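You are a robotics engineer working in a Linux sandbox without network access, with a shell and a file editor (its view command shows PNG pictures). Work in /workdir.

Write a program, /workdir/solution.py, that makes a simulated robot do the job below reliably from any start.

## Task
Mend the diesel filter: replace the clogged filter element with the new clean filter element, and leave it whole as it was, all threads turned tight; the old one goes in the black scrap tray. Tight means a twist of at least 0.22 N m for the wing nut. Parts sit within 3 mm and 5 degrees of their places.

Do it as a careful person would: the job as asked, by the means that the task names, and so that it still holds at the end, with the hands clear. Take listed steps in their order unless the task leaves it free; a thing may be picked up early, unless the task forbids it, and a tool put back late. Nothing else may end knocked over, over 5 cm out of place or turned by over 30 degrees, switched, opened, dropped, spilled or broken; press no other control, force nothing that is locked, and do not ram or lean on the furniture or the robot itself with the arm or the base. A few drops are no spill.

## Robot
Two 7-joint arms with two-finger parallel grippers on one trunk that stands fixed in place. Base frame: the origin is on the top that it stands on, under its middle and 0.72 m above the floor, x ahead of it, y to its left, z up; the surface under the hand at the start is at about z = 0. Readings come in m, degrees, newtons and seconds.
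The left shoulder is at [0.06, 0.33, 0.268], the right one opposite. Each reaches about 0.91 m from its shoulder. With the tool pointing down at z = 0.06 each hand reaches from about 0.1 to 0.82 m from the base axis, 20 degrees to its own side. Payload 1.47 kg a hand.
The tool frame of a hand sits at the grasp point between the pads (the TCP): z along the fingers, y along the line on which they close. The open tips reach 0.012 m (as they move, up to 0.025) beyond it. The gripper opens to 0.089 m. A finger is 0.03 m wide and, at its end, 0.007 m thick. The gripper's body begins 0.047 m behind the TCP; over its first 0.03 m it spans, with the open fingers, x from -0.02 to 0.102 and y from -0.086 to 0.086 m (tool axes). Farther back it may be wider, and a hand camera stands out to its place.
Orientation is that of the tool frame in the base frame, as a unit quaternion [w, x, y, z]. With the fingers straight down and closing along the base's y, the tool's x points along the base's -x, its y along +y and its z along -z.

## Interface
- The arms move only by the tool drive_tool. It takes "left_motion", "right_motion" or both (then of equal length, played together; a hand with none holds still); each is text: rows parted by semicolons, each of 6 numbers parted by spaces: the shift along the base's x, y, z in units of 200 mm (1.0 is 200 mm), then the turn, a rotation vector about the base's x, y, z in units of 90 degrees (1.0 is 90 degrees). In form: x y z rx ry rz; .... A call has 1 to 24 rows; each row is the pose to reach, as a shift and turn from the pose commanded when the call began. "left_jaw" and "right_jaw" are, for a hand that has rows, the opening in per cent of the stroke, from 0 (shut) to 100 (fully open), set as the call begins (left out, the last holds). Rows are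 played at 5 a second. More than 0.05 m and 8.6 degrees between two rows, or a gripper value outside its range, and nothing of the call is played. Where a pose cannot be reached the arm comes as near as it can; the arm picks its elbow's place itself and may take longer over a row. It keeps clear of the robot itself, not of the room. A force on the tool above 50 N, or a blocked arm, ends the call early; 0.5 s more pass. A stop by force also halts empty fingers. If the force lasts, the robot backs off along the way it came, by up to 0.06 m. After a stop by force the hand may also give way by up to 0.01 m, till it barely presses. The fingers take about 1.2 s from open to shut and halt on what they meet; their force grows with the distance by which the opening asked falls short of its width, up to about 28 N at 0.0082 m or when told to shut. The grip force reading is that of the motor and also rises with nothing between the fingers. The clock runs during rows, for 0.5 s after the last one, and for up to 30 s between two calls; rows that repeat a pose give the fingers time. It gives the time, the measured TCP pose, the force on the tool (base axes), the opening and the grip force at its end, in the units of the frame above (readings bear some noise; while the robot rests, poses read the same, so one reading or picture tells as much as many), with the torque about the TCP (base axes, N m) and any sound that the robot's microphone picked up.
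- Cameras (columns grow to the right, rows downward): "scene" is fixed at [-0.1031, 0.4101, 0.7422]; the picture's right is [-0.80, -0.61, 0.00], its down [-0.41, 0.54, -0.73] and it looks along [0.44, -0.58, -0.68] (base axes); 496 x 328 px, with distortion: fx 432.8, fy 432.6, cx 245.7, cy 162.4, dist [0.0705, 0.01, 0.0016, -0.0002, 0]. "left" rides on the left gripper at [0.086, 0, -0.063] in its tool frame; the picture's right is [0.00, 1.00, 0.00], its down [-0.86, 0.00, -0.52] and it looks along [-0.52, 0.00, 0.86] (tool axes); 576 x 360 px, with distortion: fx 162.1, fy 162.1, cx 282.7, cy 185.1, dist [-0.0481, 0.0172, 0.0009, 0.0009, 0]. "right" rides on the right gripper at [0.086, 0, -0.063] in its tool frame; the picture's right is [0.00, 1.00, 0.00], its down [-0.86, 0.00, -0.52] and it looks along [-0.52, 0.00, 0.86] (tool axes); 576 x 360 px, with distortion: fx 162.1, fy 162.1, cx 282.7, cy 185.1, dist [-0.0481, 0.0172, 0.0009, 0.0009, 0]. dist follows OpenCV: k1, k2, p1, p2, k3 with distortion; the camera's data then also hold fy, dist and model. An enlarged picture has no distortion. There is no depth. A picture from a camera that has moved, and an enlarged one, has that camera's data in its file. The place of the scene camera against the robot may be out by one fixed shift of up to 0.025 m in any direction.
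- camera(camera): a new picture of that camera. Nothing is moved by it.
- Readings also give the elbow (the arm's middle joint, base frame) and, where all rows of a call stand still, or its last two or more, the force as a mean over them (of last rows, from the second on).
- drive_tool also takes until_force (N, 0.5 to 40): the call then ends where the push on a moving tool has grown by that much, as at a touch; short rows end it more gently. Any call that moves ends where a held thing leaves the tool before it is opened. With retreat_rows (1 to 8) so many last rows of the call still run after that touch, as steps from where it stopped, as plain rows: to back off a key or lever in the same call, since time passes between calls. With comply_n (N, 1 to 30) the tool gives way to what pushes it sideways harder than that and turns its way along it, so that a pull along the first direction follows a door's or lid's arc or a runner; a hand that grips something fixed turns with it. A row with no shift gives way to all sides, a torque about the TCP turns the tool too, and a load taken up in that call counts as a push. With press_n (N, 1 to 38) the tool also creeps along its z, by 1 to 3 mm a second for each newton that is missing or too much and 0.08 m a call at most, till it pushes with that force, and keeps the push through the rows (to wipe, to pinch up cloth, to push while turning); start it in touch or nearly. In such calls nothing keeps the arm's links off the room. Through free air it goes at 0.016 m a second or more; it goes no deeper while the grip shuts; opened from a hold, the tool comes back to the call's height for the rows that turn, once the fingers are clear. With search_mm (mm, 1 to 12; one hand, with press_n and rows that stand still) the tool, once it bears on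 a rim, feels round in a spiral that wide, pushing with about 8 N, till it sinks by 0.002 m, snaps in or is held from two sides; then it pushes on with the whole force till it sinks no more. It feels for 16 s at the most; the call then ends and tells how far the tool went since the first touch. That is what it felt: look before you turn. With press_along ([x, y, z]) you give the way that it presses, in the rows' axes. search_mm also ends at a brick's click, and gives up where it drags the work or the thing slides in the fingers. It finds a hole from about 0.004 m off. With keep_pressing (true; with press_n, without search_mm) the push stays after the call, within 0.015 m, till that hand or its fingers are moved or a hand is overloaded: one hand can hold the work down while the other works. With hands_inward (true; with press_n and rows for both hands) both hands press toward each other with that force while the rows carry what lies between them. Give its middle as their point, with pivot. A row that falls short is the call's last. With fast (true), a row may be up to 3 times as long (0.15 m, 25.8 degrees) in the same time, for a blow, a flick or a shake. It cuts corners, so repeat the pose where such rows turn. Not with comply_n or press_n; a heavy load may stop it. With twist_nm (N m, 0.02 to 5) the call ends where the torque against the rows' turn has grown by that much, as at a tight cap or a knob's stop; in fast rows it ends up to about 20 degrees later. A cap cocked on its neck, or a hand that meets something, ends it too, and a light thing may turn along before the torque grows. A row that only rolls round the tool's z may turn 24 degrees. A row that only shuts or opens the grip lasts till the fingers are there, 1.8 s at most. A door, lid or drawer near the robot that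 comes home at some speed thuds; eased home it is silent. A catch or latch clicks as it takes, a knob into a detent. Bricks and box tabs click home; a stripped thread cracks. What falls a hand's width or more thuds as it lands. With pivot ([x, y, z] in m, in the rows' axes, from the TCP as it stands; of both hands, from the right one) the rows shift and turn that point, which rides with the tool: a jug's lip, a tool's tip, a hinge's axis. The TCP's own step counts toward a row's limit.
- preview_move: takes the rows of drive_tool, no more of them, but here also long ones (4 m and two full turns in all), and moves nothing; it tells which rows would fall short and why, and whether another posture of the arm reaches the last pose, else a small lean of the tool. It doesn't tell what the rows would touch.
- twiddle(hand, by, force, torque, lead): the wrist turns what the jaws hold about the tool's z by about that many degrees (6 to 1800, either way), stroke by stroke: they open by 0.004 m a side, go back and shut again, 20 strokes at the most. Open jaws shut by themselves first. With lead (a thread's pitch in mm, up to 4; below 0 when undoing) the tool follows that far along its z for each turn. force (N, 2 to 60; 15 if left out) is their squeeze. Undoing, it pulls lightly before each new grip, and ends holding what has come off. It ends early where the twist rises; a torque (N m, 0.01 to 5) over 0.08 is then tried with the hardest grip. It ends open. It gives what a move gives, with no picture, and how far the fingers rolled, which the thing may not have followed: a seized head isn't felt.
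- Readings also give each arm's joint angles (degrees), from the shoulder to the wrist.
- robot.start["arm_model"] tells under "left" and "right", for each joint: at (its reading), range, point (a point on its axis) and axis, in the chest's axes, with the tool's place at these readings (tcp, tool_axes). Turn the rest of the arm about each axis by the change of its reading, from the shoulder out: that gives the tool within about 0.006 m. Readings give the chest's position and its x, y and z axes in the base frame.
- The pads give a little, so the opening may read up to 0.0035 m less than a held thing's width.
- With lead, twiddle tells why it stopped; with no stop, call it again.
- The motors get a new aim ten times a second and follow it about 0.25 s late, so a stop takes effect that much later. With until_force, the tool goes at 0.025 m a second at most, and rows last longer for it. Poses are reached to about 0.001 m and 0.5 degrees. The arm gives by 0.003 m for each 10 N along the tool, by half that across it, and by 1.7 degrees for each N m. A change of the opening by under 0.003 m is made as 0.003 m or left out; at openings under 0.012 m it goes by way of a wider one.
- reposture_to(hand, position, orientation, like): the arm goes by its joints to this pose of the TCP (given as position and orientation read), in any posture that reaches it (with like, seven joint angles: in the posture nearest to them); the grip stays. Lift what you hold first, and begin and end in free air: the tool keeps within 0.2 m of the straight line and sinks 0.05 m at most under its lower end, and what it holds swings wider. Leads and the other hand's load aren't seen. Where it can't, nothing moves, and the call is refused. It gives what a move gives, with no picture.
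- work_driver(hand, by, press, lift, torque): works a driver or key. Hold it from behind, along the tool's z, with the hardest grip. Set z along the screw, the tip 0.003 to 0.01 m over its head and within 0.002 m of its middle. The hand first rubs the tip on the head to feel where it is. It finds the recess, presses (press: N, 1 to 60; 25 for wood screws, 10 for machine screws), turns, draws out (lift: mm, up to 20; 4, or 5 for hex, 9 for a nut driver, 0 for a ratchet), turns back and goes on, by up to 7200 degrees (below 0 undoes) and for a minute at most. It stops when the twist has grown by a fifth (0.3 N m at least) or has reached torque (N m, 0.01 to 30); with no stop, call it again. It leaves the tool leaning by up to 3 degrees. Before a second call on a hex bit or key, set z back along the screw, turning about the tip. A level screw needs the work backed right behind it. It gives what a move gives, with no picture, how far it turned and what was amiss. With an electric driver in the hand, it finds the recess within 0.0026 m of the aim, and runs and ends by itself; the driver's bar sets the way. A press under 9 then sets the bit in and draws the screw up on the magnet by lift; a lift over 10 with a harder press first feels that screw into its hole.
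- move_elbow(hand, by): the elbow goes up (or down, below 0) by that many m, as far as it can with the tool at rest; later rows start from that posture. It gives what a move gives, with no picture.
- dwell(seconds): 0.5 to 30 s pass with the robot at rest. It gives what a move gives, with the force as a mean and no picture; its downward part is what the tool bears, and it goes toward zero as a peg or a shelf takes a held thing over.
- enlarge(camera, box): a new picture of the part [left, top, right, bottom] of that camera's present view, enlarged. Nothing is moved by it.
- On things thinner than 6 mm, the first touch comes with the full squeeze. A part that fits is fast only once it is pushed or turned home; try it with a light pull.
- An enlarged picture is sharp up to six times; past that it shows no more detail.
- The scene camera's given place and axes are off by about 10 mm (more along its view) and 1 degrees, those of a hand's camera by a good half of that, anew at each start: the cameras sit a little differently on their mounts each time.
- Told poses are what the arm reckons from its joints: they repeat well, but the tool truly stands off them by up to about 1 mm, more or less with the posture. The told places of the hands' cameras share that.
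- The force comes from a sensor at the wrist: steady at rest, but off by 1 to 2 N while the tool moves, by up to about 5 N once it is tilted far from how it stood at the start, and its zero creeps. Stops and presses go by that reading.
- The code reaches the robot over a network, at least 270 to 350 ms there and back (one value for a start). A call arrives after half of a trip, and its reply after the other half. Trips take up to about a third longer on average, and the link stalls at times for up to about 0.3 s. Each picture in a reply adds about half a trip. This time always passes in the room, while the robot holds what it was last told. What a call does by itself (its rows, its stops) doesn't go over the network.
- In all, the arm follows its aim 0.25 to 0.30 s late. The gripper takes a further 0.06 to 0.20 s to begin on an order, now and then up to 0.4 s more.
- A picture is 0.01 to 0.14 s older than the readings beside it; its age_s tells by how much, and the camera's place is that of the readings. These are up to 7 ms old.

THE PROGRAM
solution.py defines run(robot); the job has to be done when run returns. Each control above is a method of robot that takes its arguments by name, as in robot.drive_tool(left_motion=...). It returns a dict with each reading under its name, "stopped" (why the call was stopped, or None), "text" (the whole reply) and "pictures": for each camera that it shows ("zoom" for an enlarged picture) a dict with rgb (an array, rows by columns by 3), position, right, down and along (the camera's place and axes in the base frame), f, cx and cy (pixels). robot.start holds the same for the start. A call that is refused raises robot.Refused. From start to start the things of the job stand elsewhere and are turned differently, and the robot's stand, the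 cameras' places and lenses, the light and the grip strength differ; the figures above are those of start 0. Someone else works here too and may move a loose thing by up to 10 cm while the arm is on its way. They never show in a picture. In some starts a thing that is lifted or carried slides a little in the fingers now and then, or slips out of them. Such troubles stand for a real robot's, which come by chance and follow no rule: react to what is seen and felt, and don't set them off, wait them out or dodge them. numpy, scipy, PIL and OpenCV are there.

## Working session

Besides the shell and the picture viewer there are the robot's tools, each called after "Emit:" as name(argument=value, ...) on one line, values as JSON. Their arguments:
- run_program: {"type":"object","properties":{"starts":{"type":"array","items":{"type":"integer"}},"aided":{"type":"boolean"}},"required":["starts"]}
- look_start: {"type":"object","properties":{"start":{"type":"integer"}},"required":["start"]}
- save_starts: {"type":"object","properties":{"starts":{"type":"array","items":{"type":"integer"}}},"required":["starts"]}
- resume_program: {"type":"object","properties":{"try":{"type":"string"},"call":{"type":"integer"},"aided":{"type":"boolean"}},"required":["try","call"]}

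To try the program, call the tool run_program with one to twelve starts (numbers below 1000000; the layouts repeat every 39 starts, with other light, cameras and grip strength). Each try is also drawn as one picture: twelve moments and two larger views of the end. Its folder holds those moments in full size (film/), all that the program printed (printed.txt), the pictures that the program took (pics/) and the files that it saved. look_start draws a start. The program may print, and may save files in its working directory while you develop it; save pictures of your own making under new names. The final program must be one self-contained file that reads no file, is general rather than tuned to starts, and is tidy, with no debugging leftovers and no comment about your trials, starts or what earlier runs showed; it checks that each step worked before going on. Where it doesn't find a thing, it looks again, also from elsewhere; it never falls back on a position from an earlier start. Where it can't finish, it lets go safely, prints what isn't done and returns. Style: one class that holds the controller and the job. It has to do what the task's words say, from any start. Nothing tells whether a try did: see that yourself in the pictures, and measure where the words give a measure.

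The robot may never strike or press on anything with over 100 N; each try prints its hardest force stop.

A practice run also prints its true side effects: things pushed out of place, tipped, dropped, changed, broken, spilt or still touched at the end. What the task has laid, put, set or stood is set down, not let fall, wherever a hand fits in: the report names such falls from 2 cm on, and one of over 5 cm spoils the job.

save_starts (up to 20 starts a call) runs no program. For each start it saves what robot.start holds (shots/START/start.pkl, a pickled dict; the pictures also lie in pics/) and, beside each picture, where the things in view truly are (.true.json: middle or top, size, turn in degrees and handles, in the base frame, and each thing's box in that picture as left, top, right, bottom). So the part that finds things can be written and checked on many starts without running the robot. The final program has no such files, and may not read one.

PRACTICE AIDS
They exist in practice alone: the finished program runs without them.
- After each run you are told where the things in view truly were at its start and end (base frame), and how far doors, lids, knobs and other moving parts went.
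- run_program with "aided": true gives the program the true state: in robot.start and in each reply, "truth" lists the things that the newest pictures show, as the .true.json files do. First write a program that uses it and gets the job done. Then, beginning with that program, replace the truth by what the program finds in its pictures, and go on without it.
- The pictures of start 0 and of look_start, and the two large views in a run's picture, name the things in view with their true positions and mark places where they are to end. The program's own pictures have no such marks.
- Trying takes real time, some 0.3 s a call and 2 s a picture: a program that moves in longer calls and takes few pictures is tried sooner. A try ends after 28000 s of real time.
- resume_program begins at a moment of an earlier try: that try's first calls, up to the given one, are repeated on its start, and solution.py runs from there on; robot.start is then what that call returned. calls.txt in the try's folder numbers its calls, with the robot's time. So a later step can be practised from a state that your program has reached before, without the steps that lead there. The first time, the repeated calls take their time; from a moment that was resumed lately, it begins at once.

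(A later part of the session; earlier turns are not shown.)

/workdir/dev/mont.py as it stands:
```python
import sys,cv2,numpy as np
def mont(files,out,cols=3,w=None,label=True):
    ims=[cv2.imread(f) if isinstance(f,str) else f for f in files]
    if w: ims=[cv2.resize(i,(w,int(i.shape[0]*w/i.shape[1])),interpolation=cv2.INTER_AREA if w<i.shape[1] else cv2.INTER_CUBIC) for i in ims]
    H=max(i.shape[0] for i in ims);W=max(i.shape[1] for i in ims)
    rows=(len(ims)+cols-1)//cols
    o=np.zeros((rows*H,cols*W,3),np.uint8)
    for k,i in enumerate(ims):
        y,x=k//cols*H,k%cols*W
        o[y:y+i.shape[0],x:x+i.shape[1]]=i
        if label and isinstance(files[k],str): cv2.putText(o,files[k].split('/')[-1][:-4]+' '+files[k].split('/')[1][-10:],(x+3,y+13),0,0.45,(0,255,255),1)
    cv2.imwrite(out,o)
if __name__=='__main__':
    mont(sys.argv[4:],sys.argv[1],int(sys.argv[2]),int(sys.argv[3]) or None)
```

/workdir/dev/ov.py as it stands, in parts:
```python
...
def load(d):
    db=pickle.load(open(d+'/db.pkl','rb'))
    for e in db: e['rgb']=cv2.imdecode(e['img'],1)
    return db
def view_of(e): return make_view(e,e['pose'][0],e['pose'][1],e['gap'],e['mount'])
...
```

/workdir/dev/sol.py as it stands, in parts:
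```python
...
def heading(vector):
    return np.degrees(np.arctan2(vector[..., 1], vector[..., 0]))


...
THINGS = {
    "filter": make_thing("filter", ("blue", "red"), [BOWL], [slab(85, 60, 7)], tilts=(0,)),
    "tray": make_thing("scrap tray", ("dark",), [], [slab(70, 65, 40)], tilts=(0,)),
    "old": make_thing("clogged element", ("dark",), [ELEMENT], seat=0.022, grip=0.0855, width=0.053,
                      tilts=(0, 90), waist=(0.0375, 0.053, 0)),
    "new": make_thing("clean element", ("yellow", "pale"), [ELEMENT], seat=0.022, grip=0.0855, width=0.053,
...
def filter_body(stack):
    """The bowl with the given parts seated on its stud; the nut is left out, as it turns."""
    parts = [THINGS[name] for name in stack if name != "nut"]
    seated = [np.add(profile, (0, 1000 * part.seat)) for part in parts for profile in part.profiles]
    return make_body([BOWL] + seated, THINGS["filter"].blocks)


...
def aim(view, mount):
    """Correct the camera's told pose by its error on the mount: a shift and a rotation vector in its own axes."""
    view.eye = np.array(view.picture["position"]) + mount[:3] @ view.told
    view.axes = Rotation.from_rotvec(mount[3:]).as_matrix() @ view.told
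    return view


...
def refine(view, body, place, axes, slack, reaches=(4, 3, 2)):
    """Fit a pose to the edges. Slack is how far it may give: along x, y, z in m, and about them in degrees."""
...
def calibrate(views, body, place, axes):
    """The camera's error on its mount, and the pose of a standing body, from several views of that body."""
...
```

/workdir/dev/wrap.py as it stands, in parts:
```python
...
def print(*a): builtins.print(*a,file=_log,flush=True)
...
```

```bash
cd /workdir && cat > dev/t8.py <<'E'
import sys; sys.path.insert(0,'/workdir/dev')
from ov import *
np.set_printoptions(precision=2,suppress=True,linewidth=200)
for s in (0,9,2,23):
    db=load('/workdir/runs/016_start%d'%s)
    for i,e in list(enumerate(db))[0:72:4]:
        tcp,tool=e['pose']
        A=np.array([e[k] for k in('right','down','along')])
        a=np.radians(31.3)
        N=np.array([[0,1,0],[-np.cos(a),0,-np.sin(a)],[-np.sin(a),0,np.cos(a)]])@tool.T
        r=Rotation.from_matrix(A.T@N).as_rotvec(degrees=True)
        print(s,i,e['tag'][:12],e['hand'][0],'world',(np.array(e['position'])-tcp-tool@[0.086,0,-0.063])*1000,'yaw %.0f'%(heading(tool[:,1])-90),'rot world',r,'tool',r@tool,'cx %.0f cy %.0f f %.0f'%(e['cx'],e['cy'],e['f']),list(e['position']),tcp.tolist())
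E
python3 dev/t8.py | cut -c1-220; cat start0/pics/000_right.json
```

```text
0 0 survey r world [-0.2   0.57 -0.9 ] yaw -180 rot world [ 0.16 -0.12  0.01] tool [ 0.16  0.12 -0.01] cx 283 cy 185 f 162 [np.float64(0.3856), np.float64(-0.1193), np.float64(0.4823)] [0.2998, -0.12, 0.4202]
0 4 recognise r world [-0.2   0.57 -0.9 ] yaw -180 rot world [ 0.17 -0.12  0.02] tool [ 0.17  0.12 -0.02] cx 1065 cy 603 f 867 [np.float64(0.3856), np.float64(-0.1193), np.float64(0.4823)] [0.2998, -0.12, 0.4202]
0 8 survey r world [ 0.25 -0.07 -1.06] yaw -180 rot world [ 0.16 -0.1  -0.09] tool [0.16 0.1  0.09] cx 283 cy 185 f 162 [np.float64(0.3559), np.float64(0.0999), np.float64(0.482)] [0.2694, 0.1001, 0.4204]
0 12 calibrate_ca r world [-0.29  0.84 -0.57] yaw -203 rot world [-0.03 -0.22  0.04] tool [ 0.06  0.21 -0.04] cx 290 cy 206 f 439 [np.float64(0.2808), np.float64(-0.0274), np.float64(0.2682)] [0.2024, 0.0052, 0.2051]
0 16 unscrew_nut r world [-0.22  0.38 -1.3 ] yaw -110 rot world [ 0.24 -0.06 -0.06] tool [0.03 0.25 0.06] cx 289 cy 203 f 577 [np.float64(0.2252), np.float64(0.0849), np.float64(0.2671)] [0.1963, 0.0036, 0.2054]
0 20 unscrew_nut r world [ 0.37 -0.67 -0.6 ] yaw -202 rot world [ 0.02 -0.15 -0.18] tool [0.08 0.13 0.18] cx 291 cy 136 f 458 [np.float64(0.2754), np.float64(-0.0298), np.float64(0.2263)] [0.1955, 0.0036, 0.1639]
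0 24 unscrew_nut r world [-0.04  0.61 -0.66] yaw -202 rot world [ 0.05 -0.17  0.17] tool [ 0.11  0.14 -0.17] cx 289 cy 138 f 466 [np.float64(0.2763), np.float64(-0.0296), np.float64(0.2283)] [0.1967, 0.0031, 0.1664]
0 28 unscrew_nut r world [ 0.07  0.73 -0.4 ] yaw -202 rot world [ 0.04 -0.18  0.23] tool [ 0.11  0.15 -0.23] cx 291 cy 141 f 466 [np.float64(0.2758), np.float64(-0.0286), np.float64(0.2303)] [0.1962, 0.0034, 0.1677]
0 32 lift_from_st r world [-0.1   0.38 -0.86] yaw -110 rot world [ 0.28 -0.05 -0.  ] tool [0.05 0.29 0.  ] cx 289 cy 203 f 577 [np.float64(0.2253), np.float64(0.0858), np.float64(0.267)] [0.1961, 0.0043, 0.2052]
0 36 lift_from_st r world [-0.48  0.87 -0.77] yaw -110 rot world [0.17 0.02 0.06] tool [ 0.08  0.16 -0.06] cx 296 cy -18 f 742 [np.float64(0.2269), np.float64(0.0848), np.float64(0.1889)] [0.197, 0.0033, 0.1269]
0 40 set_in_tray r world [ 0.06  0.65 -0.34] yaw -165 rot world [ 0.22 -0.13  0.03] tool [ 0.18  0.18 -0.03] cx 291 cy 375 f 440 [np.float64(0.3253), np.float64(-0.2549), np.float64(0.3321)] [0.2424, -0.2777, 0.2691]
0 44 slip_on_stud r world [-0.39  0.56 -0.71] yaw -27 rot world [ 0.11  0.13 -0.03] tool [-0.04  0.17  0.03] cx 294 cy 429 f 670 [np.float64(0.1587), np.float64(0.0235), np.float64(0.332)] [0.2355, -0.0162, 0.2695]
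0 48 pick_up r world [-0.03  0.69 -0.54] yaw -123 rot world [ 0.25 -0.07 -0.06] tool [0.08 0.25 0.07] cx 287 cy 143 f 733 [np.float64(0.4759), np.float64(-0.0565), np.float64(0.1373)] [0.4294, -0.1294, 0.0747]
0 52 slip_on_stud r world [ 0.07  0.76 -0.68] yaw -119 rot world [ 0.24 -0.05 -0.07] tool [0.07 0.23 0.07] cx 296 cy -14 f 752 [np.float64(0.2376), np.float64(0.0792), np.float64(0.1893)] [0.1963, 0.0027, 0.1273]
0 56 slip_on_stud r world [-0.02  0.67 -0.3 ] yaw -118 rot world [ 0.2  -0.05 -0.05] tool [0.05 0.2  0.05] cx 292 cy 455 f 712 [np.float64(0.216), np.float64(0.0408), np.float64(0.3464)] [0.1762, -0.0361, 0.2837]
0 60 pick_up r world [-0.08  0.69 -0.53] yaw -140 rot world [ 0.19 -0.15 -0.07] tool [0.05 0.24 0.07] cx 287 cy 130 f 652 [np.float64(0.465), np.float64(0.0476), np.float64(0.1334)] [0.3988, -0.0082, 0.0712]
0 64 slip_on_stud r world [-0.42  0.47 -0.63] yaw -22 rot world [0.18 0.17 0.06] tool [-0.1   0.23 -0.06] cx 287 cy -19 f 631 [np.float64(0.1167), np.float64(0.0357), np.float64(0.2389)] [0.1971, 0.0027, 0.177]
0 68 tighten_nut r world [-0.22  0.54 -0.6 ] yaw -110 rot world [ 0.32 -0.03 -0.  ] tool [0.08 0.31 0.  ] cx 291 cy 203 f 574 [np.float64(0.2253), np.float64(0.0856), np.float64(0.2668)] [0.1961, 0.0041, 0.2046]
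9 0 survey r world [-0.53  0.47 -0.73] yaw -180 rot world [-0.   -0.09  0.05] tool [-0.    0.09 -0.05] cx 283 cy 185 f 162 [np.float64(0.3858), np.float64(-0.1195), np.float64(0.4818)] [0.3002, -0.1198, 0.4197]
9 4 recognise r world [-0.53  0.57 -0.73] yaw -180 rot world [ 0.   -0.09  0.06] tool [ 0.    0.09 -0.06] cx 192 cy 153 f 716 [np.float64(0.3858), np.float64(-0.1194), np.float64(0.4818)] [0.3002, -0.1198, 0.4197]
9 8 calibrate_ca r world [-0.56  0.45 -0.7 ] yaw -108 rot world [ 0.21 -0.01 -0.06] tool [0.05 0.2  0.06] cx 122 cy 286 f 426 [np.float64(0.1179), np.float64(0.0832), np.float64(0.2824)] [0.0923, 0.0009, 0.22]
9 12 calibrate_ca r world [-1.07  0.32 -1.22] yaw -18 rot world [ 0.05  0.22 -0.05] tool [0.02 0.22 0.05] cx 288 cy 206 f 439 [np.float64(0.0861), np.float64(0.0353), np.float64(0.2679)] [0.1686, 0.0088, 0.2055]
9 16 unscrew_nut r world [-0.58  0.5  -0.77] yaw -199 rot world [-0.08 -0.07 -0.02] tool [-0.06  0.09  0.02] cx 289 cy 127 f 458 [np.float64(0.257), np.float64(-0.0223), np.float64(0.2247)] [0.1765, 0.0055, 0.1623]
9 20 unscrew_nut r world [-0.66  0.61 -0.59] yaw -199 rot world [-0.07 -0.05  0.12] tool [-0.05  0.08 -0.12] cx 289 cy 136 f 463 [np.float64(0.2563), np.float64(-0.0214), np.float64(0.2278)] [0.1757, 0.0064, 0.1655]
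9 24 unscrew_nut r world [-0.4   0.67 -1.06] yaw -199 rot world [ 0.   -0.09  0.23] tool [ 0.03  0.08 -0.24] cx 292 cy 139 f 470 [np.float64(0.2572), np.float64(-0.0228), np.float64(0.2299)] [0.1761, 0.0052, 0.1685]
9 28 set_down r world [-0.71  0.37 -0.86] yaw -100 rot world [ 0.16 -0.03 -0.05] tool [-0.01  0.16  0.05] cx 291 cy 129 f 644 [np.float64(0.2545), np.float64(0.2839), np.float64(0.1326)] [0.2399, 0.1991, 0.0702]
9 32 recognise r world [-0.2   0.53 -0.9 ] yaw -180 rot world [-0.15 -0.06  0.01] tool [-0.15  0.06 -0.01] cx 387 cy 183 f 943 [np.float64(0.3858), np.float64(-0.1198), np.float64(0.482)] [0.3, -0.12, 0.4199]
9 36 lift_from_st r world [-0.21  0.77 -0.83] yaw -110 rot world [ 0.09  0.04 -0.11] tool [0.06 0.07 0.11] cx 289 cy 200 f 577 [np.float64(0.2033), np.float64(0.086), np.float64(0.2675)] [0.1742, 0.0048, 0.2048]
9 40 calibrate_ca l world [-0.04 -0.83  0.28] yaw -251 rot world [-0.22 -0.01 -0.02] tool [-0.07  0.21  0.02] cx 120 cy 291 f 429 [np.float64(0.2591), np.float64(-0.0248), np.float64(0.2825)] [0.2304, 0.0573, 0.2195]
9 44 calibrate_ca l world [-0.12 -0.52 -0.21] yaw -161 rot world [ 0.02 -0.04  0.01] tool [ 0.    0.05 -0.01] cx 288 cy 209 f 439 [np.float64(0.2553), np.float64(0.0335), np.float64(0.2681)] [0.1746, 0.0053, 0.205]
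9 48 set_down l world [-0.08 -1.16  0.1 ] yaw -225 rot world [-0.1  -0.04 -0.08] tool [-0.04  0.09  0.08] cx 284 cy 198 f 572 [np.float64(0.134), np.float64(-0.2372), np.float64(0.1977)] [0.0733, -0.1752, 0.1346]
2 0 survey r world [ 0.47  0.87 -0.73] yaw -180 rot world [ 0.06 -0.32  0.11] tool [ 0.06  0.32 -0.11] cx 283 cy 185 f 162 [np.float64(0.3871), np.float64(-0.1196), np.float64(0.4817)] [0.3005, -0.1203, 0.4196]
2 4 recognise r world [ 0.37  0.77 -0.73] yaw -180 rot world [ 0.06 -0.32  0.13] tool [ 0.06  0.32 -0.13] cx -488 cy 352 f 585 [np.float64(0.387), np.float64(-0.1197), np.float64(0.4817)] [0.3005, -0.1203, 0.4196]
2 8 survey r world [ 0.7   0.93 -0.9 ] yaw -180 rot world [-0.07 -0.19 -0.  ] tool [-0.07  0.19  0.  ] cx 283 cy 185 f 162 [np.float64(0.427), np.float64(-0.3198), np.float64(0.4828)] [0.3403, -0.3206, 0.4207]
2 12 calibrate_ca r world [ 0.53  0.63 -0.88] yaw -114 rot world [ 0.18 -0.11  0.09] tool [-0.02  0.21 -0.09] cx 290 cy 210 f 436 [np.float64(0.1711), np.float64(-0.0848), np.float64(0.2675)] [0.1354, -0.1636, 0.205]
2 16 unscrew_nut r world [ 0.53  0.48 -1.13] yaw -204 rot world [-0.04 -0.21  0.25] tool [ 0.05  0.21 -0.25] cx 291 cy 135 f 454 [np.float64(0.2143), np.float64(-0.1949), np.float64(0.2243)] [0.1353, -0.1599, 0.1626]
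2 20 unscrew_nut r world [ 0.56  0.62 -1.  ] yaw -204 rot world [-0.06 -0.26  0.08] tool [ 0.05  0.27 -0.09] cx 290 cy 137 f 461 [np.float64(0.214), np.float64(-0.1953), np.float64(0.2267)] [0.1352, -0.1604, 0.1646]
2 24 unscrew_nut r world [ 0.71  0.2  -0.9 ] yaw -204 rot world [-0.05 -0.27  0.12] tool [ 0.07  0.27 -0.12] cx 289 cy 141 f 466 [np.float64(0.2149), np.float64(-0.1943), np.float64(0.2297)] [0.1358, -0.1595, 0.1674]
2 28 unscrew_nut r world [-0.05  0.64 -0.96] yaw -24 rot world [ 0.14  0.02 -0.04] tool [-0.12  0.08  0.04] cx 293 cy -16 f 639 [np.float64(0.0565), np.float64(-0.1247), np.float64(0.2377)] [0.1356, -0.1602, 0.1762]
2 32 set_down r world [ 0.35  0.95 -0.98] yaw -140 rot world [ 0.15 -0.24  0.13] tool [-0.04  0.28 -0.13] cx 289 cy 213 f 518 [np.float64(0.4059), np.float64(-0.0941), np.float64(0.2078)] [0.3401, -0.1504, 0.1454]
2 36 lift_from_st r world [ 0.33  0.83 -0.74] yaw -110 rot world [ 0.16 -0.14  0.06] tool [-0.08  0.2  -0.06] cx 291 cy 205 f 571 [np.float64(0.1657), np.float64(-0.0782), np.float64(0.2674)] [0.1362, -0.1599, 0.2051]
2 40 pick_up r world [ 0.33  0.62 -0.96] yaw -130 rot world [ 0.19 -0.22  0.05] tool [-0.04  0.29 -0.06] cx 289 cy 201 f 570 [np.float64(0.1399), np.float64(0.1404), np.float64(0.184)] [0.0839, 0.074, 0.1222]
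2 44 slip_on_stud r world [ 0.36  0.97 -1.07] yaw -101 rot world [ 0.11 -0.11  0.1 ] tool [-0.09  0.13 -0.1 ] cx 287 cy 112 f 538 [np.float64(0.1519), np.float64(-0.0731), np.float64(0.1694)] [0.1357, -0.1587, 0.1076]
2 48 slip_on_stud r world [ 0.41  0.87 -1.2 ] yaw -119 rot world [ 0.12 -0.06  0.03] tool [ 0.    0.13 -0.03] cx 293 cy 346 f 522 [np.float64(0.1556), np.float64(-0.1227), np.float64(0.278)] [0.1141, -0.1987, 0.2157]
2 52 pick_up r world [ 0.41  0.74 -0.6 ] yaw -140 rot world [ 0.1  -0.23  0.06] tool [-0.07  0.24 -0.06] cx 291 cy 209 f 518 [np.float64(0.4074), np.float64(-0.0935), np.float64(0.2062)] [0.3411, -0.1495, 0.1438]
2 56 recognise r world [ 0.03  0.71 -0.77] yaw -180 rot world [ 0.02 -0.24  0.1 ] tool [ 0.02  0.24 -0.1 ] cx 392 cy 607 f 767 [np.float64(0.3864), np.float64(-0.119), np.float64(0.4824)] [0.3005, -0.1198, 0.42]
2 60 recognise r world [ 0.32  0.7  -0.88] yaw -180 rot world [ 0.03 -0.37  0.17] tool [ 0.03  0.37 -0.17] cx 393 cy 607 f 755 [np.float64(0.387), np.float64(-0.1193), np.float64(0.4821)] [0.3003, -0.1197, 0.4205]
2 64 recognise r world [ 0.02  0.9  -0.58] yaw -180 rot world [-0.   -0.35  0.11] tool [-0.01  0.35 -0.11] cx 400 cy 611 f 766 [np.float64(0.3871), np.float64(-0.1186), np.float64(0.4812)] [0.3007, -0.1198, 0.4193]
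2 68 recognise r world [ 0.43  1.   -0.87] yaw -180 rot world [ 0.01 -0.23  0.13] tool [ 0.01  0.23 -0.13] cx 395 cy 607 f 767 [np.float64(0.3863), np.float64(-0.1198), np.float64(0.4823)] [0.3, -0.1205, 0.42]
23 0 survey r world [ 0.63 -0.48 -1.07] yaw -180 rot world [-0.07 -0.08  0.16] tool [-0.07  0.08 -0.16] cx 283 cy 185 f 162 [np.float64(0.3862), np.float64(-0.1204), np.float64(0.4822)] [0.2997, -0.1194, 0.4201]
23 4 recognise r world [ 0.53 -0.48 -0.97] yaw -180 rot world [-0.07 -0.09  0.18] tool [-0.07  0.09 -0.18] cx 1039 cy 329 f 598 [np.float64(0.3861), np.float64(-0.1204), np.float64(0.4823)] [0.2997, -0.1194, 0.4201]
23 8 calibrate_ca r world [ 0.69 -0.8  -0.48] yaw -147 rot world [ 0.03 -0.16  0.07] tool [-0.06  0.15 -0.07] cx 285 cy 327 f 631 [np.float64(0.3979), np.float64(-0.1118), np.float64(0.363)] [0.3252, -0.1575, 0.3001]
23 12 calibrate_ca r world [ 0.41 -0.42 -1.06] yaw -102 rot world [ 0.03 -0.04  0.07] tool [-0.04  0.03 -0.07] cx 406 cy 273 f 397 [np.float64(0.3858), np.float64(-0.1131), np.float64(0.2668)] [0.3676, -0.197, 0.2051]
23 16 unscrew_nut r world [ 0.57 -0.57 -0.77] yaw -238 rot world [-0.27 -0.03  0.25] tool [-0.11  0.24 -0.25] cx 288 cy 134 f 450 [np.float64(0.3732), np.float64(-0.2364), np.float64(0.2246)] [0.3272, -0.1626, 0.1626]
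23 20 unscrew_nut r world [ 0.75 -0.47 -0.87] yaw -239 rot world [-0.27 -0.06  0.28] tool [-0.09  0.26 -0.28] cx 286 cy 137 f 462 [np.float64(0.3733), np.float64(-0.2362), np.float64(0.2279)] [0.3278, -0.1627, 0.1653]
23 24 unscrew_nut r world [ 0.87 -0.53 -1.2 ] yaw -238 rot world [-0.25 -0.03  0.11] tool [-0.11  0.23 -0.11] cx 285 cy 141 f 466 [np.float64(0.3744), np.float64(-0.2351), np.float64(0.2287)] [0.3277, -0.1618, 0.1669]
23 28 set_down r world [ 0.5  -0.43 -1.3 ] yaw -180 rot world [-0.12 -0.09  0.02] tool [-0.12  0.09 -0.02] cx 285 cy 128 f 659 [np.float64(0.5688), np.float64(-0.301), np.float64(0.1338)] [0.4823, -0.3004, 0.0721]
23 32 lift_from_st r world [ 0.75 -0.49 -0.66] yaw -150 rot world [ 0.   -0.05  0.02] tool [-0.03  0.05 -0.02] cx 284 cy 205 f 572 [np.float64(0.4026), np.float64(-0.1194), np.float64(0.2669)] [0.3275, -0.1622, 0.2046]
23 36 lift_from_st r world [ 0.44 -0.26 -0.58] yaw -150 rot world [-0.04 -0.05  0.02] tool [-0.06  0.02 -0.02] cx 284 cy 113 f 544 [np.float64(0.4021), np.float64(-0.1202), np.float64(0.171)] [0.3276, -0.1631, 0.1082]
23 40 take_off r world [ 0.41 -0.39 -0.3 ] yaw -150 rot world [ 0.02 -0.16  0.05] tool [-0.06  0.15 -0.05] cx 284 cy 205 f 572 [np.float64(0.4019), np.float64(-0.1197), np.float64(0.2675)] [0.3273, -0.1628, 0.2048]
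23 44 set_down r world [ 0.75 -0.63 -0.93] yaw -210 rot world [-0.08 -0.08  0.02] tool [-0.03  0.11 -0.02] cx 282 cy 211 f 578 [np.float64(0.4528), np.float64(-0.5215), np.float64(0.2014)] [0.3773, -0.4781, 0.1395]
23 48 slip_on_stud r world [ 0.13 -0.3  -0.79] yaw -13 rot world [-0.07  0.11 -0.04] tool [0.09 0.1  0.04] cx 282 cy 113 f 542 [np.float64(0.288), np.float64(-0.1549), np.float64(0.3323)] [0.3716, -0.1736, 0.2699]
23 52 pick_up r world [ 0.88 -0.52 -0.7 ] yaw -115 rot world [ 0.07 -0.01 -0.01] tool [0.02 0.07 0.01] cx 285 cy -14 f 743 [np.float64(0.2571), np.float64(0.0879), np.float64(0.0925)] [0.22, 0.0105, 0.0301]
23 56 slip_on_stud r world [ 0.11 -0.4  -0.76] yaw -144 rot world [-0.05 -0.16  0.11] tool [-0.13  0.1  -0.11] cx 280 cy 0 f 774 [np.float64(0.3999), np.float64(-0.1125), np.float64(0.2413)] [0.3295, -0.1622, 0.1795]
23 60 slip_on_stud r world [ 0.16 -0.42 -0.55] yaw -144 rot world [-0.04 -0.08  0.08] tool [-0.08  0.04 -0.08] cx 277 cy 0 f 774 [np.float64(0.396), np.float64(-0.1131), np.float64(0.2409)] [0.326, -0.1628, 0.1784]
23 64 slip_on_stud r world [ 0.59 -0.3  -0.67] yaw -144 rot world [ 0.03 -0.05  0.1 ] tool [-0.01  0.06 -0.1 ] cx 279 cy -4 f 785 [np.float64(0.4008), np.float64(-0.1114), np.float64(0.2451)] [0.3311, -0.1612, 0.1819]
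23 68 slip_on_stud r world [ 0.56 -0.03 -0.05] yaw -151 rot world [-0.   -0.08  0.1 ] tool [-0.04  0.07 -0.1 ] cx 286 cy 349 f 522 [np.float64(0.363), np.float64(-0.1426), np.float64(0.2793)] [0.2875, -0.1844, 0.2161]
{"position": [0.278, -0.1432, 0.4584], "right": [-0.0002, 1.0, 0.001], "down": [0.8559, -0.0003, 0.517], "along": [0.517, 0.001, -0.8559], "f": 162.1, "cx": 282.7, "cy": 185.1, "fy": 162.1, "dist": [-0.0481, 0.0172, 0.0009, 0.0009, 0], "model": "radial", "age_s": 0.103}
```

```bash
cd /workdir && cat > dev/t7.py <<'E'
import sys; sys.path.insert(0,'/workdir/dev')
from ov import *
np.set_printoptions(precision=2,suppress=True,linewidth=200)
MECH={0:(196.7,2.3),9:(177.2,5.25),2:(135.15,-160.5),14:(277.05,111.95),23:(327.4,-162.0),30:(205.3,11.5)}
def redo(e,mode):
    e=dict(e); tcp,tool=e['pose']
    if mode>=1: e['position']=tcp+tool@[0.086,0,-0.063]
    if mode>=2:
        a=np.radians(31.15)
        e['right'],e['down'],e['along']=np.array([[0,1,0],[-np.cos(a),0,-np.sin(a)],[-np.sin(a),0,np.cos(a)]])@tool.T
    return e
for s,m in MECH.items():
    db=load('/workdir/runs/016_start%d'%s)
    hand=db[[i for i,e in enumerate(db) if e['tag']=='unscrew_nut'][0]]['hand']
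    es=[e for e in db if e['tag']=='calibrate_camera' and e['hand']==hand]
    un=[e for e in db if e['tag']=='unscrew_nut' and len(e['fits'])==2]
    _,pl,ax,_,_=un[0]['fits'][0]
    body=filter_body(es[0]['stack'])
    print('==',s,'mech',m,'vis',pl[:2]*1000,len(es))
    for mode in (0,1,2):
        mount,f=calibrate([view_of(redo(e,mode)) for e in es],body,pl,ax)
        out=[]
        for e in un[2:9]:
            v=aim(view_of(redo(e,mode)),mount); _,np_,na,_,_=e['fits'][1]
            g=refine(v,body,f.place,f.axes,(0.02,0.02,0,0,0,6),(6,4,3,2))
            h=refine(v,THINGS['nut'].body,np.r_[g.place[:2],np_[2]],na,(0.002,0.002,0.002,0,0,6),(6,4,3,2))
            out.append([*(g.place[:2]*1000-m),g.score,*(h.place[:2]*1000-m),h.place[2]*1000-(e['truth']['wing nut']['centre'][2]*1000-11.5),h.score])
        print(' ',mode,'d',f.place[:2]*1000-m,'%.2f'%f.score,'close',np.mean(out,0),np.std(out,0)[[0,1,3,4]])
E
python3 dev/t7.py
```

```text
== 0 mech (196.7, 2.3) vis [196.4    3.18] 6
  0 d [-0.28  0.75] 0.49 close [-0.26  0.72  0.5  -0.56  0.72 -0.38  0.46] [0.14 0.33 0.13 0.26]
  1 d [-0.11  0.19] 0.48 close [-0.19  0.45  0.51 -0.26  0.42  0.04  0.46] [0.13 0.41 0.14 0.42]
  2 d [-0.13 -0.13] 0.49 close [-0.12  0.17  0.51 -0.39  0.19 -0.12  0.45] [0.19 0.34 0.25 0.36]
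== 9 mech (177.2, 5.25) vis [176.37   5.36] 6
  0 d [-0.84  0.26] 0.50 close [-1.12  0.47  0.54 -1.72  0.72 -0.39  0.6 ] [0.11 0.15 0.13 0.17]
  1 d [-0.14  0.07] 0.50 close [-0.28 -0.36  0.54 -0.91 -0.1  -0.52  0.6 ] [0.2  0.11 0.17 0.13]
  2 d [-0.1   0.08] 0.48 close [ 0.15 -0.12  0.54 -0.82  0.15 -0.78  0.6 ] [0.22 0.16 0.16 0.15]
== 2 mech (135.15, -160.5) vis [ 135.7  -159.89] 6
  0 d [0.63 0.76] 0.54 close [ 0.51  0.68  0.56 -0.04  0.76 -0.19  0.55] [0.11 0.13 0.12 0.14]
  1 d [0.44 0.12] 0.54 close [ 0.11 -0.07  0.56 -0.44  0.02 -0.07  0.55] [0.22 0.13 0.18 0.17]
  2 d [-0.05  0.09] 0.53 close [ 0.04  0.22  0.56 -0.6   0.36 -0.17  0.55] [0.15 0.1  0.14 0.1 ]
== 14 mech (277.05, 111.95) vis [277.55 112.16] 6
  0 d [0.45 0.55] 0.52 close [ 0.43  0.77  0.53  0.12  0.97 -0.41  0.5 ] [0.13 0.15 0.1  0.13]
  1 d [-0.19  0.16] 0.50 close [-0.6   0.09  0.53 -0.62  0.21 -0.02  0.5 ] [0.22 0.23 0.19 0.19]
  2 d [-0.26 -0.11] 0.50 close [-0.18  0.16  0.52 -0.34  0.34 -0.19  0.5 ] [0.24 0.15 0.23 0.11]
== 23 mech (327.4, -162.0) vis [ 327.64 -162.64] 6
  0 d [ 0.27 -0.78] 0.52 close [ 0.26 -0.55  0.54  0.03 -0.17 -0.24  0.54] [0.05 0.05 0.06 0.11]
  1 d [ 0.16 -0.16] 0.52 close [-0.27 -0.43  0.54 -0.54  0.08 -0.38  0.54] [0.26 0.4  0.22 0.39]
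  2 d [0.12 0.21] 0.52 close [ 0.1   0.13  0.54 -0.1   0.37 -0.15  0.54] [0.24 0.2  0.16 0.28]
== 30 mech (205.3, 11.5) vis [204.92  11.38] 6
  0 d [-0.21 -0.01] 0.53 close [-0.24  0.01  0.54 -0.11 -0.07  0.16  0.58] [0.12 0.13 0.09 0.13]
  1 d [0.01 0.58] 0.53 close [-0.23  0.38  0.53 -0.04  0.26  0.28  0.58] [0.19 0.23 0.13 0.19]
  2 d [0.13 0.45] 0.54 close [ 0.11  0.65  0.53 -0.36  0.67 -0.05  0.58] [0.1  0.18 0.12 0.15]
```

```bash
cd /workdir && grep POSTURE runs/016_start23/log.txt | awk 'NR%6==1' | head -14 | cut -c1-120; grep POSTURE runs/016_start0/log.txt | head -3; sed -n '/put_on new/,/slip_on_stud/p' runs/016_start14/log.txt | head -24 | cut -c1-200; sed -n '/put_on new/,/slip_on_stud/p' runs/016_start9/log.txt | head -14 | cut -c1-200; grep -v POSTURE runs/016_start23/log.txt | sed -n '/put_on cup/,/fit.62/p' | head -70 | cut -c1-150
```

```text
 497 #273   POSTURE [ 63.9 -75.8 -50.4 181.  -50.7  75.1  36.8]
 520 #286   POSTURE [127.7 -88.1 -51.2 136.  -58.6 114.1 -75.7]
 538 #293   POSTURE [117.8 -94.9 -72.2 149.8 -76.7 102.9 -79.2]
 561 #304   POSTURE [ 169.6  -21.7 -109.8  146.4  -40.1   32.2   29.5]
 572 #311   POSTURE [129.5 -35.5 -51.4 127.2 -27.8  78.4  25.2]
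 587 #321   POSTURE [100.  -56.2 -57.7 147.4 -46.5  76.7  36.2]
 596 #328   POSTURE [100.5 -55.3 -60.2 148.4 -47.8  74.5  36.3]
 606 #335   POSTURE [ 99.4 -55.3 -57.4 147.2 -45.6  75.9  36.1]
 615 #342   POSTURE [ 99.  -55.  -57.1 147.  -45.1  76.1  35.2]
 624 #349   POSTURE [ 98.9 -53.9 -57.5 147.3 -44.8  75.4  34.7]
 633 #356   POSTURE [ 98.5 -53.5 -57.2 147.3 -44.8  74.5  35. ]
 641 #362   POSTURE [ 97.7 -53.5 -56.9 148.1 -44.4  74.1  34.5]
 650 #369   POSTURE [ 97.4 -53.2 -56.9 147.4 -44.1  74.1  33.8]
 658 #376   POSTURE [ 97.7 -52.6 -56.  146.8 -43.   74.4  33.6]
 644 #377  POSTURE [ -3.1 -42.   64.3 141.9  41.   65.7  55.4]
 646 #378  POSTURE [ -3.  -42.1  64.2 142.   41.2  65.6  55.5]
 659 #383  POSTURE [ -2.9 -41.2  64.2 141.9  40.4  65.2  55. ]
 481 #265 put_on new
 481 #265    easiest right [275.9 112.7 107.5] roll 4 merit 35
 481 #265    easiest right [177.5 349.5 74.6] roll 20 merit -50
 481 #265    easiest left [275.9 112.7 107.5] roll 5 merit 35
 481 #265    easiest left [177.5 349.5 74.6] roll -1 merit -66
 481 #265  use right
 498 #271  pick_up new
 498 #271     easiest right [177.5 349.5 74.6] roll 20 merit -50
 498 #271   FAIL pick_up there is no room to take the clean element p=[289.4 -137.5 420.1] yaw=-140 roll=-0 tilt=-0 F=[0.8 0.1 0. ] Tz=-0.01 gap=42.4 j3=-1
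Trying again: there is no room to take the clean element.
 498 #271 back_off
 501 #273 put_on new
 501 #273    easiest right [275.9 112.7 107.5] roll 4 merit 35
 501 #273    easiest right [177.5 349.5 74.6] roll 20 merit -50
 501 #273    easiest left [275.9 112.7 107.5] roll 5 merit 35
 501 #273    easiest left [177.5 349.5 74.6] roll -1 merit -66
 501 #273  use right
 501 #273  pick_up new
 501 #273     easiest right [177.5 349.5 74.6] roll 20 merit -50
 501 #273   FAIL pick_up there is no room to take the clean element p=[289.5 -137.1 420.3] yaw=-140 roll=-0 tilt=-0 F=[ 1.1 -0.3  0. ] Tz=0.00 gap=62.4 j3=-0
Trying again: there is no room to take the clean element.
 501 #273 back_off
 504 #275 put_on new
 504 #275    easiest right [275.9 112.7 107.5] roll 4 merit 35
 492 #270 put_on new
 492 #270    easiest right [174.8 4.0 107.5] roll 1 merit 35
 492 #270    easiest right [90.3 185.7 93.4] roll 27 merit -24
 492 #270    easiest left [174.8 4.0 107.5] roll -1 merit 35
 492 #270    easiest left [90.3 185.7 93.4] roll 2 merit -34
 492 #270  use left
 492 #270  pick_up new
 492 #270     easiest left [90.3 185.7 93.4] roll 2 merit -34
 492 #270   FAIL pick_up there is no room to take the clean element p=[73.3 -175.2 134.6] yaw=-225 roll=-43 tilt=0 F=[ 0.7  0.6 -0.3] Tz=-0.01 gap=74.5 j3=34
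Trying again: there is no room to take the clean element.
 492 #270 back_off
 496 #272 put_on new
 496 #272    easiest right [174.8 4.0 107.5] roll 1 merit 35
 496 #272    easiest right [90.3 185.7 93.4] roll 27 merit -24
 547 #297 put_on cup
 547 #297    easiest right [327.3 -163.2 127.0] roll 2 merit 35
 547 #297    easiest right [220.2 10.9 30.0] roll -1 merit 35
 547 #297    easiest left [327.3 -163.2 127.0] roll -2 merit 35
 547 #297    easiest left [220.2 10.9 30.0] roll 1 merit 28
 547 #297  use right
 547 #297  pick_up cup
 547 #297     easiest right [220.2 10.9 30.0] roll -1 merit 35
 554 #301     fit[51] cup ok s=0.76 c=0.98 [220.0 10.7 0.0] y165 t0 err=[0.0 -1.3 0.0] tilt=0
 554 #301     easiest right [220.0 10.7 30.0] roll 0 merit 34
 560 #303     feel 3 to z 30.0 free p=[219.5 11.1 29.5] yaw=-115 roll=0 tilt=0 F=[-0.9  0.8  1.6] Tz=-0.02 gap=48.8 j3=-110
 567 #308     shut p=[220.0 10.5 30.1] yaw=-115 roll=-0 tilt=0 F=[-0.3  1.   3.6] Tz=-0.03 gap=23.2 j3=-110
 567 #309     fit[52] cup ok s=0.73 c=0.78 [220.9 9.9 0.0] y166 t0 err=[-0.1 -2.1 0.0] tilt=0
 567 #309     load [-0.2 0.9 30.1]
 570 #310  slip_on_stud
 570 #310     easiest right [327.3 -163.2 127.0] roll -4 merit 35
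 576 #314     fit[53] filter ok s=0.71 c=0.44 [327.7 -162.9 0.0] y137 t0 err=[0.7 -0.9 -0.0] tilt=0
 576 #315     fit[54] cup ok s=0.84 c=0.82 [290.1 -188.4 181.0] y137 t0 err=[-0.9 -1.4 -1.0] tilt=0
 576 #315     load [-0.1 0.2 35.5]
 587 #321     feel 7 to z 181.6 free p=[327.3 -163.1 181.2] yaw=-144 roll=-4 tilt=0 F=[-2.8  1.4 -0.3] Tz=-0.02 gap=22.8 j3=-58
 589 #322     feel 4 to z 128.6 TOUCH p=[327.3 -163.1 163.8] yaw=-144 roll=-4 tilt=0 F=[-0.6  1.2  0.6] Tz=-0.02 gap=22.8 j3=-60
 589 #323     fit[55] cup ok s=0.72 c=0.71 [327.4 -163.5 128.3] y138 t1 err=[-0.6 -1.6 -0.7] tilt=1
 589 #323     load [-0.3 0.5 35.5]
 599 #329     feel 7 to z 181.6 free p=[329.4 -162.2 179.7] yaw=-144 roll=-4 tilt=-0 F=[-7.1 -0.6 -2.5] Tz=-0.02 gap=22.8 j3=-58
 600 #330     feel 4 to z 128.6 TOUCH p=[329.5 -162.2 179.5] yaw=-144 roll=-4 tilt=-0 F=[-0.5  1.2  0.3] Tz=-0.02 gap=22.8 j3=-58
 600 #331     fit[56] cup ok s=0.67 c=0.79 [329.0 -163.2 144.0] y139 t1 err=[-0.9 -1.2 -1.0] tilt=4
 600 #331     load [-0.8 0.6 35.5]
 609 #337     feel 7 to z 181.6 free p=[327.8 -161.5 182.9] yaw=-144 roll=-4 tilt=0 F=[ 6.5 -1.8  2.8] Tz=-0.03 gap=22.8 j3=-57
 610 #338     feel 4 to z 128.6 TOUCH p=[327.8 -161.7 180.8] yaw=-144 roll=-4 tilt=-0 F=[-0.3  0.5  0.1] Tz=-0.02 gap=22.8 j3=-58
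 610 #339     fit[57] cup ok s=0.84 c=0.80 [327.7 -161.9 145.3] y140 t1 err=[-0.2 -1.0 -0.7] tilt=1
 610 #339     load [-0.2 0.3 35.5]
 619 #345     feel 7 to z 181.6 free p=[327.7 -163.3 182.6] yaw=-144 roll=-4 tilt=-0 F=[2.3 4.8 2.3] Tz=-0.02 gap=22.8 j3=-57
 621 #346     feel 4 to z 128.6 TOUCH p=[328.2 -163.3 176.3] yaw=-144 roll=-4 tilt=-0 F=[1.7 3.2 0.7] Tz=-0.02 gap=22.8 j3=-58
 621 #347     fit[58] cup ok s=0.71 c=0.80 [327.6 -164.0 140.8] y138 t1 err=[-1.3 -1.0 -1.2] tilt=2
 621 #347     load [-0.7 0.3 35.5]
 630 #353     feel 7 to z 181.6 free p=[328.4 -161.9 179.3] yaw=-144 roll=-4 tilt=-0 F=[-4.3 -3.6 -2.7] Tz=-0.03 gap=22.8 j3=-58
 631 #354     feel 4 to z 128.6 TOUCH p=[329.1 -161.4 178.6] yaw=-144 roll=-4 tilt=0 F=[-2.  -1.2 -0.4] Tz=-0.02 gap=22.8 j3=-57
 631 #355     fit[59] cup ok s=0.57 c=0.78 [329.6 -162.1 143.1] y142 t0 err=[-0.5 -1.1 -0.9] tilt=3
 631 #355     load [-0.3 0.7 35.5]
 640 #361     feel 7 to z 181.6 free p=[326.1 -162.5 182.1] yaw=-144 roll=-4 tilt=0 F=[7.9 1.4 1.8] Tz=-0.03 gap=22.8 j3=-56
 641 #362     feel 4 to z 128.6 TOUCH p=[326.0 -162.8 178.4] yaw=-144 roll=-4 tilt=0 F=[ 0.5  0.9 -0.5] Tz=-0.02 gap=22.8 j3=-57
 641 #363     fit[60] cup ok s=0.40 c=0.80 [325.3 -163.3 142.9] y143 t0 err=[-2.6 -1.4 -1.1] tilt=9
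 641 #363     load [-0.9 0.1 35.5]
 650 #369     feel 7 to z 181.6 free p=[330.2 -163.5 181.5] yaw=-144 roll=-4 tilt=0 F=[-6.6  3.6 -2.1] Tz=-0.02 gap=22.8 j3=-57
 651 #370     feel 4 to z 128.6 TOUCH p=[330.3 -163.5 181.2] yaw=-144 roll=-4 tilt=0 F=[-0.3  0.7  0.4] Tz=-0.02 gap=22.8 j3=-57
 651 #371     fit[61] cup ok s=0.81 c=0.81 [329.7 -164.1 145.7] y143 t1 err=[-1.2 -1.2 -1.3] tilt=1
 651 #371     load [-0.9 0.3 35.5]
 660 #377     feel 7 to z 181.6 free p=[328.4 -159.8 184.4] yaw=-144 roll=-3 tilt=0 F=[ 1.7 -3.3 12.4] Tz=-0.02 gap=22.8 j3=-56
 662 #378     feel 4 to z 128.6 TOUCH p=[328.3 -160.8 179.7] yaw=-144 roll=-4 tilt=0 F=[ 2.4  0.4 -0.4] Tz=-0.02 gap=22.8 j3=-56
 662 #379     fit[62] cup ok s=0.59 c=0.78 [327.4 -161.6 144.2] y144 t0 err=[-1.6 -0.7 -1.8] tilt=5
 705 #407 put_on cup
 705 #407    easiest right [327.7 -162.9 127.0] roll 2 merit 35
 705 #407    easiest right [218.4 9.7 30.0] roll -1 merit 35
 705 #407    easiest left [327.7 -162.9 127.0] roll -1 merit 35
 705 #407    easiest left [218.4 9.7 30.0] roll 0 merit 29
 705 #407  use right
 705 #407  pick_up cup
 705 #407     easiest right [218.4 9.7 30.0] roll -1 merit 35
 708 #410     fit[66] cup ok s=0.76 c=0.98 [218.6 9.7 0.0] y177 t0 err=[-0.4 -1.3 -0.0] tilt=0
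 708 #410     easiest right [218.6 9.7 30.0] roll -2 merit 34
 714 #412     feel 3 to z 30.0 free p=[218.7 9.5 29.9] yaw=-113 roll=-2 tilt=-0 F=[-0.5  0.7  0.7] Tz=-0.01 gap=48.5 j3=-110
 716 #413     shut p=[218.6 9.3 29.8] yaw=-113 roll=-2 tilt=-0 F=[-0.4  0.4  0.8] Tz=-0.01 gap=23.6 j3=-110
 716 #414     fit[67] cup ok s=0.73 c=0.78 [219.2 9.2 0.0] y175 t0 err=[0.2 -0.8 0.0] tilt=0
 716 #414     load [0.2 0.5 29.8]
 718 #415  slip_on_stud
 718 #415     easiest right [327.7 -162.9 127.0] roll 3 merit 35
 725 #419     fit[68] filter ok s=0.72 c=0.41 [329.3 -162.2 0.0] y137 t0 err=[0.3 -1.2 -0.0] tilt=0
 725 #420     fit[69] cup ok s=0.77 c=0.76 [287.7 -184.8 186.3] y137 t0 err=[-1.3 -0.9 -0.7] tilt=0
 725 #420     load [-0.1 0.4 29.8]
 735 #426     feel 7 to z 175.9 free p=[329.0 -162.1 175.3] yaw=-151 roll=3 tilt=-0 F=[-1.8  0.6 -0.1] Tz=-0.02 gap=22.8 j3=-58
```

```bash
cd /workdir && ls runs/013_start14 runs/014_start14 runs/012_start14 runs/015_start9 | head -50; for d in 012_start14 013_start14 014_start14 013_start9 015_start9 013_start32; do echo "== $d"; (cat runs/$d/log.txt runs/$d/printed.txt 2>/dev/null) | grep -iE "new|other arm|reach|refus" | head -12 | cut -c1-220; done
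```

```text
runs/012_start14:
calls.txt
db.pkl
film
film.png
log.txt
pics
printed.txt
solution.py

runs/013_start14:
calls.txt
db.pkl
film
film.png
log.txt
pics
printed.txt
solution.py

runs/014_start14:
calls.txt
film
film.png
log.txt
pics
printed.txt
solution.py

runs/015_start9:
calls.txt
db.pkl
film
film.png
log.txt
pics
printed.txt
solution.py
state.pkl
== 012_start14
  KEY 283.9 right hand out of reach, approached as far as the arm can row 8 (row 8: the arm would meet the other arm; short by 0.007 m and 4.0 degrees)
  KEY 285.5 right hand out of reach, approached as far as the arm can row 1 (row 1: the arm would meet the other arm; short by 0.029 m and 0.0 degrees)
  KEY 287.1 right hand out of reach, approached as far as the arm can row 1 (row 1: the arm would meet the other arm; short by 0.029 m and 0.0 degrees)
  KEY 288.3 right hand out of reach, approached as far as the arm can row 2 (row 2: the arm would meet the other arm; short by 0.003 m and 0.0 degrees)
  KEY 289.4 right hand out of reach, approached as far as the arm can row 1 (row 1: the arm would meet the other arm; short by 0.041 m and 0.0 degrees)
Refused: row 1 steps farther than a row can; nothing moved
== 013_start14
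  KEY 27.1 right hand out of reach, approached as far as the arm can row 1
== 014_start14
right 0.66 79 0.22 0 REFUSED it found no way there; nothing moved
right 0.676 79.2 0.2 90 REFUSED it found no way there; nothing moved
right 0.676 79.2 0.12 90 REFUSED it found no way there; nothing moved
right 0.676 79.2 0.2 0 REFUSED it found no way there; nothing moved
right 0.676 79.2 0.12 0 REFUSED it found no way there; nothing moved
right 0.66 79 0.22 0 REFUSED it found no way there; nothing moved
right 0.45 88 0.26 0 REFUSED it found no way there; nothing moved
right 0.45 92 0.26 0 REFUSED it found no way there; nothing moved
right 0.45 105 0.26 0 REFUSED it found no way there; nothing moved
left 0.52 -86.7 0.26 0 REFUSED it found no way there; nothing moved
left 0.52 -86.7 0.12 0 REFUSED it found no way there; nothing moved
left 0.52 -86.7 0.12 90 REFUSED it found no way there; nothing moved
== 013_start9
  KEY 30.1 right hand out of reach, approached as far as the arm can row 1
  KEY 300.8 right hand out of reach, approached as far as the arm can row 13 (row 13: the arm would meet the other arm; short by 0.005 m and 2.0 degrees)
  KEY 302.4 right hand out of reach, approached as far as the arm can row 1 (row 1: the arm would meet the other arm; short by 0.025 m and 0.0 degrees)
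  KEY 304.7 right hand out of reach, approached as far as the arm can row 2 (row 2: the arm would meet the other arm; short by 0.007 m and 0.0 degrees)
Refused: row 1 steps farther than a row can; nothing moved
== 015_start9
  18 #10  recognise new
  18 #11     fit[3] new ok s=0.79 c=0.87 [90.0 186.2 7.1] y-0 t0 err=[-5.0 1.2 6.6] tilt=0
  18 #11     fit[3] new ok s=0.34 c=0.87 [110.2 167.0 41.6] y137 t90 err=[-12.2 7.5 3.6] tilt=0
 468 #260 put_on new
 472 #261   KEY left hand out of reach, approached as far as the arm can row 15 (row 15: the arm would meet the other arm; short by 0.004 m and 0.0 degrees)
 475 #263 put_on new
 476 #264   KEY left hand out of reach, approached as far as the arm can row 1 (row 1: the arm would meet the other arm; short by 0.004 m and 0.0 degrees)
 479 #266 put_on new
 480 #267   KEY left hand out of reach, approached as far as the arm can row 1 (row 1: the arm would meet the other arm; short by 0.004 m and 0.0 degrees)
 483 #269 put_on new
 484 #270   KEY left hand out of reach, approached as far as the arm can row 1 (row 1: the arm would meet the other arm; short by 0.004 m and 0.0 degrees)
 487 #272 put_on new
== 013_start32
  KEY 26.0 right hand out of reach, approached as far as the arm can row 1
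grip new t=303 p=[289.4 337.7 85.8] y=-109.4 F=[0.3 -0.3 0.4] Tz=-0.01 gap=0.0536 j=[27.  9.] 
   inhand grip new [ 0.1 -0.5 -0.2] 0 0.0536
   inhand put new [ 0.1 -0.5  0.6] 0 0.0536
on new   t=331 p=[196.6 84.7 108.1] y=-108.3 F=[0.1 0.0 0.2] Tz=-0.02 gap=0.0533 j=[39.  4.] stopped in row 4 (right hand): the force on the tool changed by as much as was asked; the commanded pose now l
   inhand on new [ 0.1 -0.8  0.1] 0 0.0533
```

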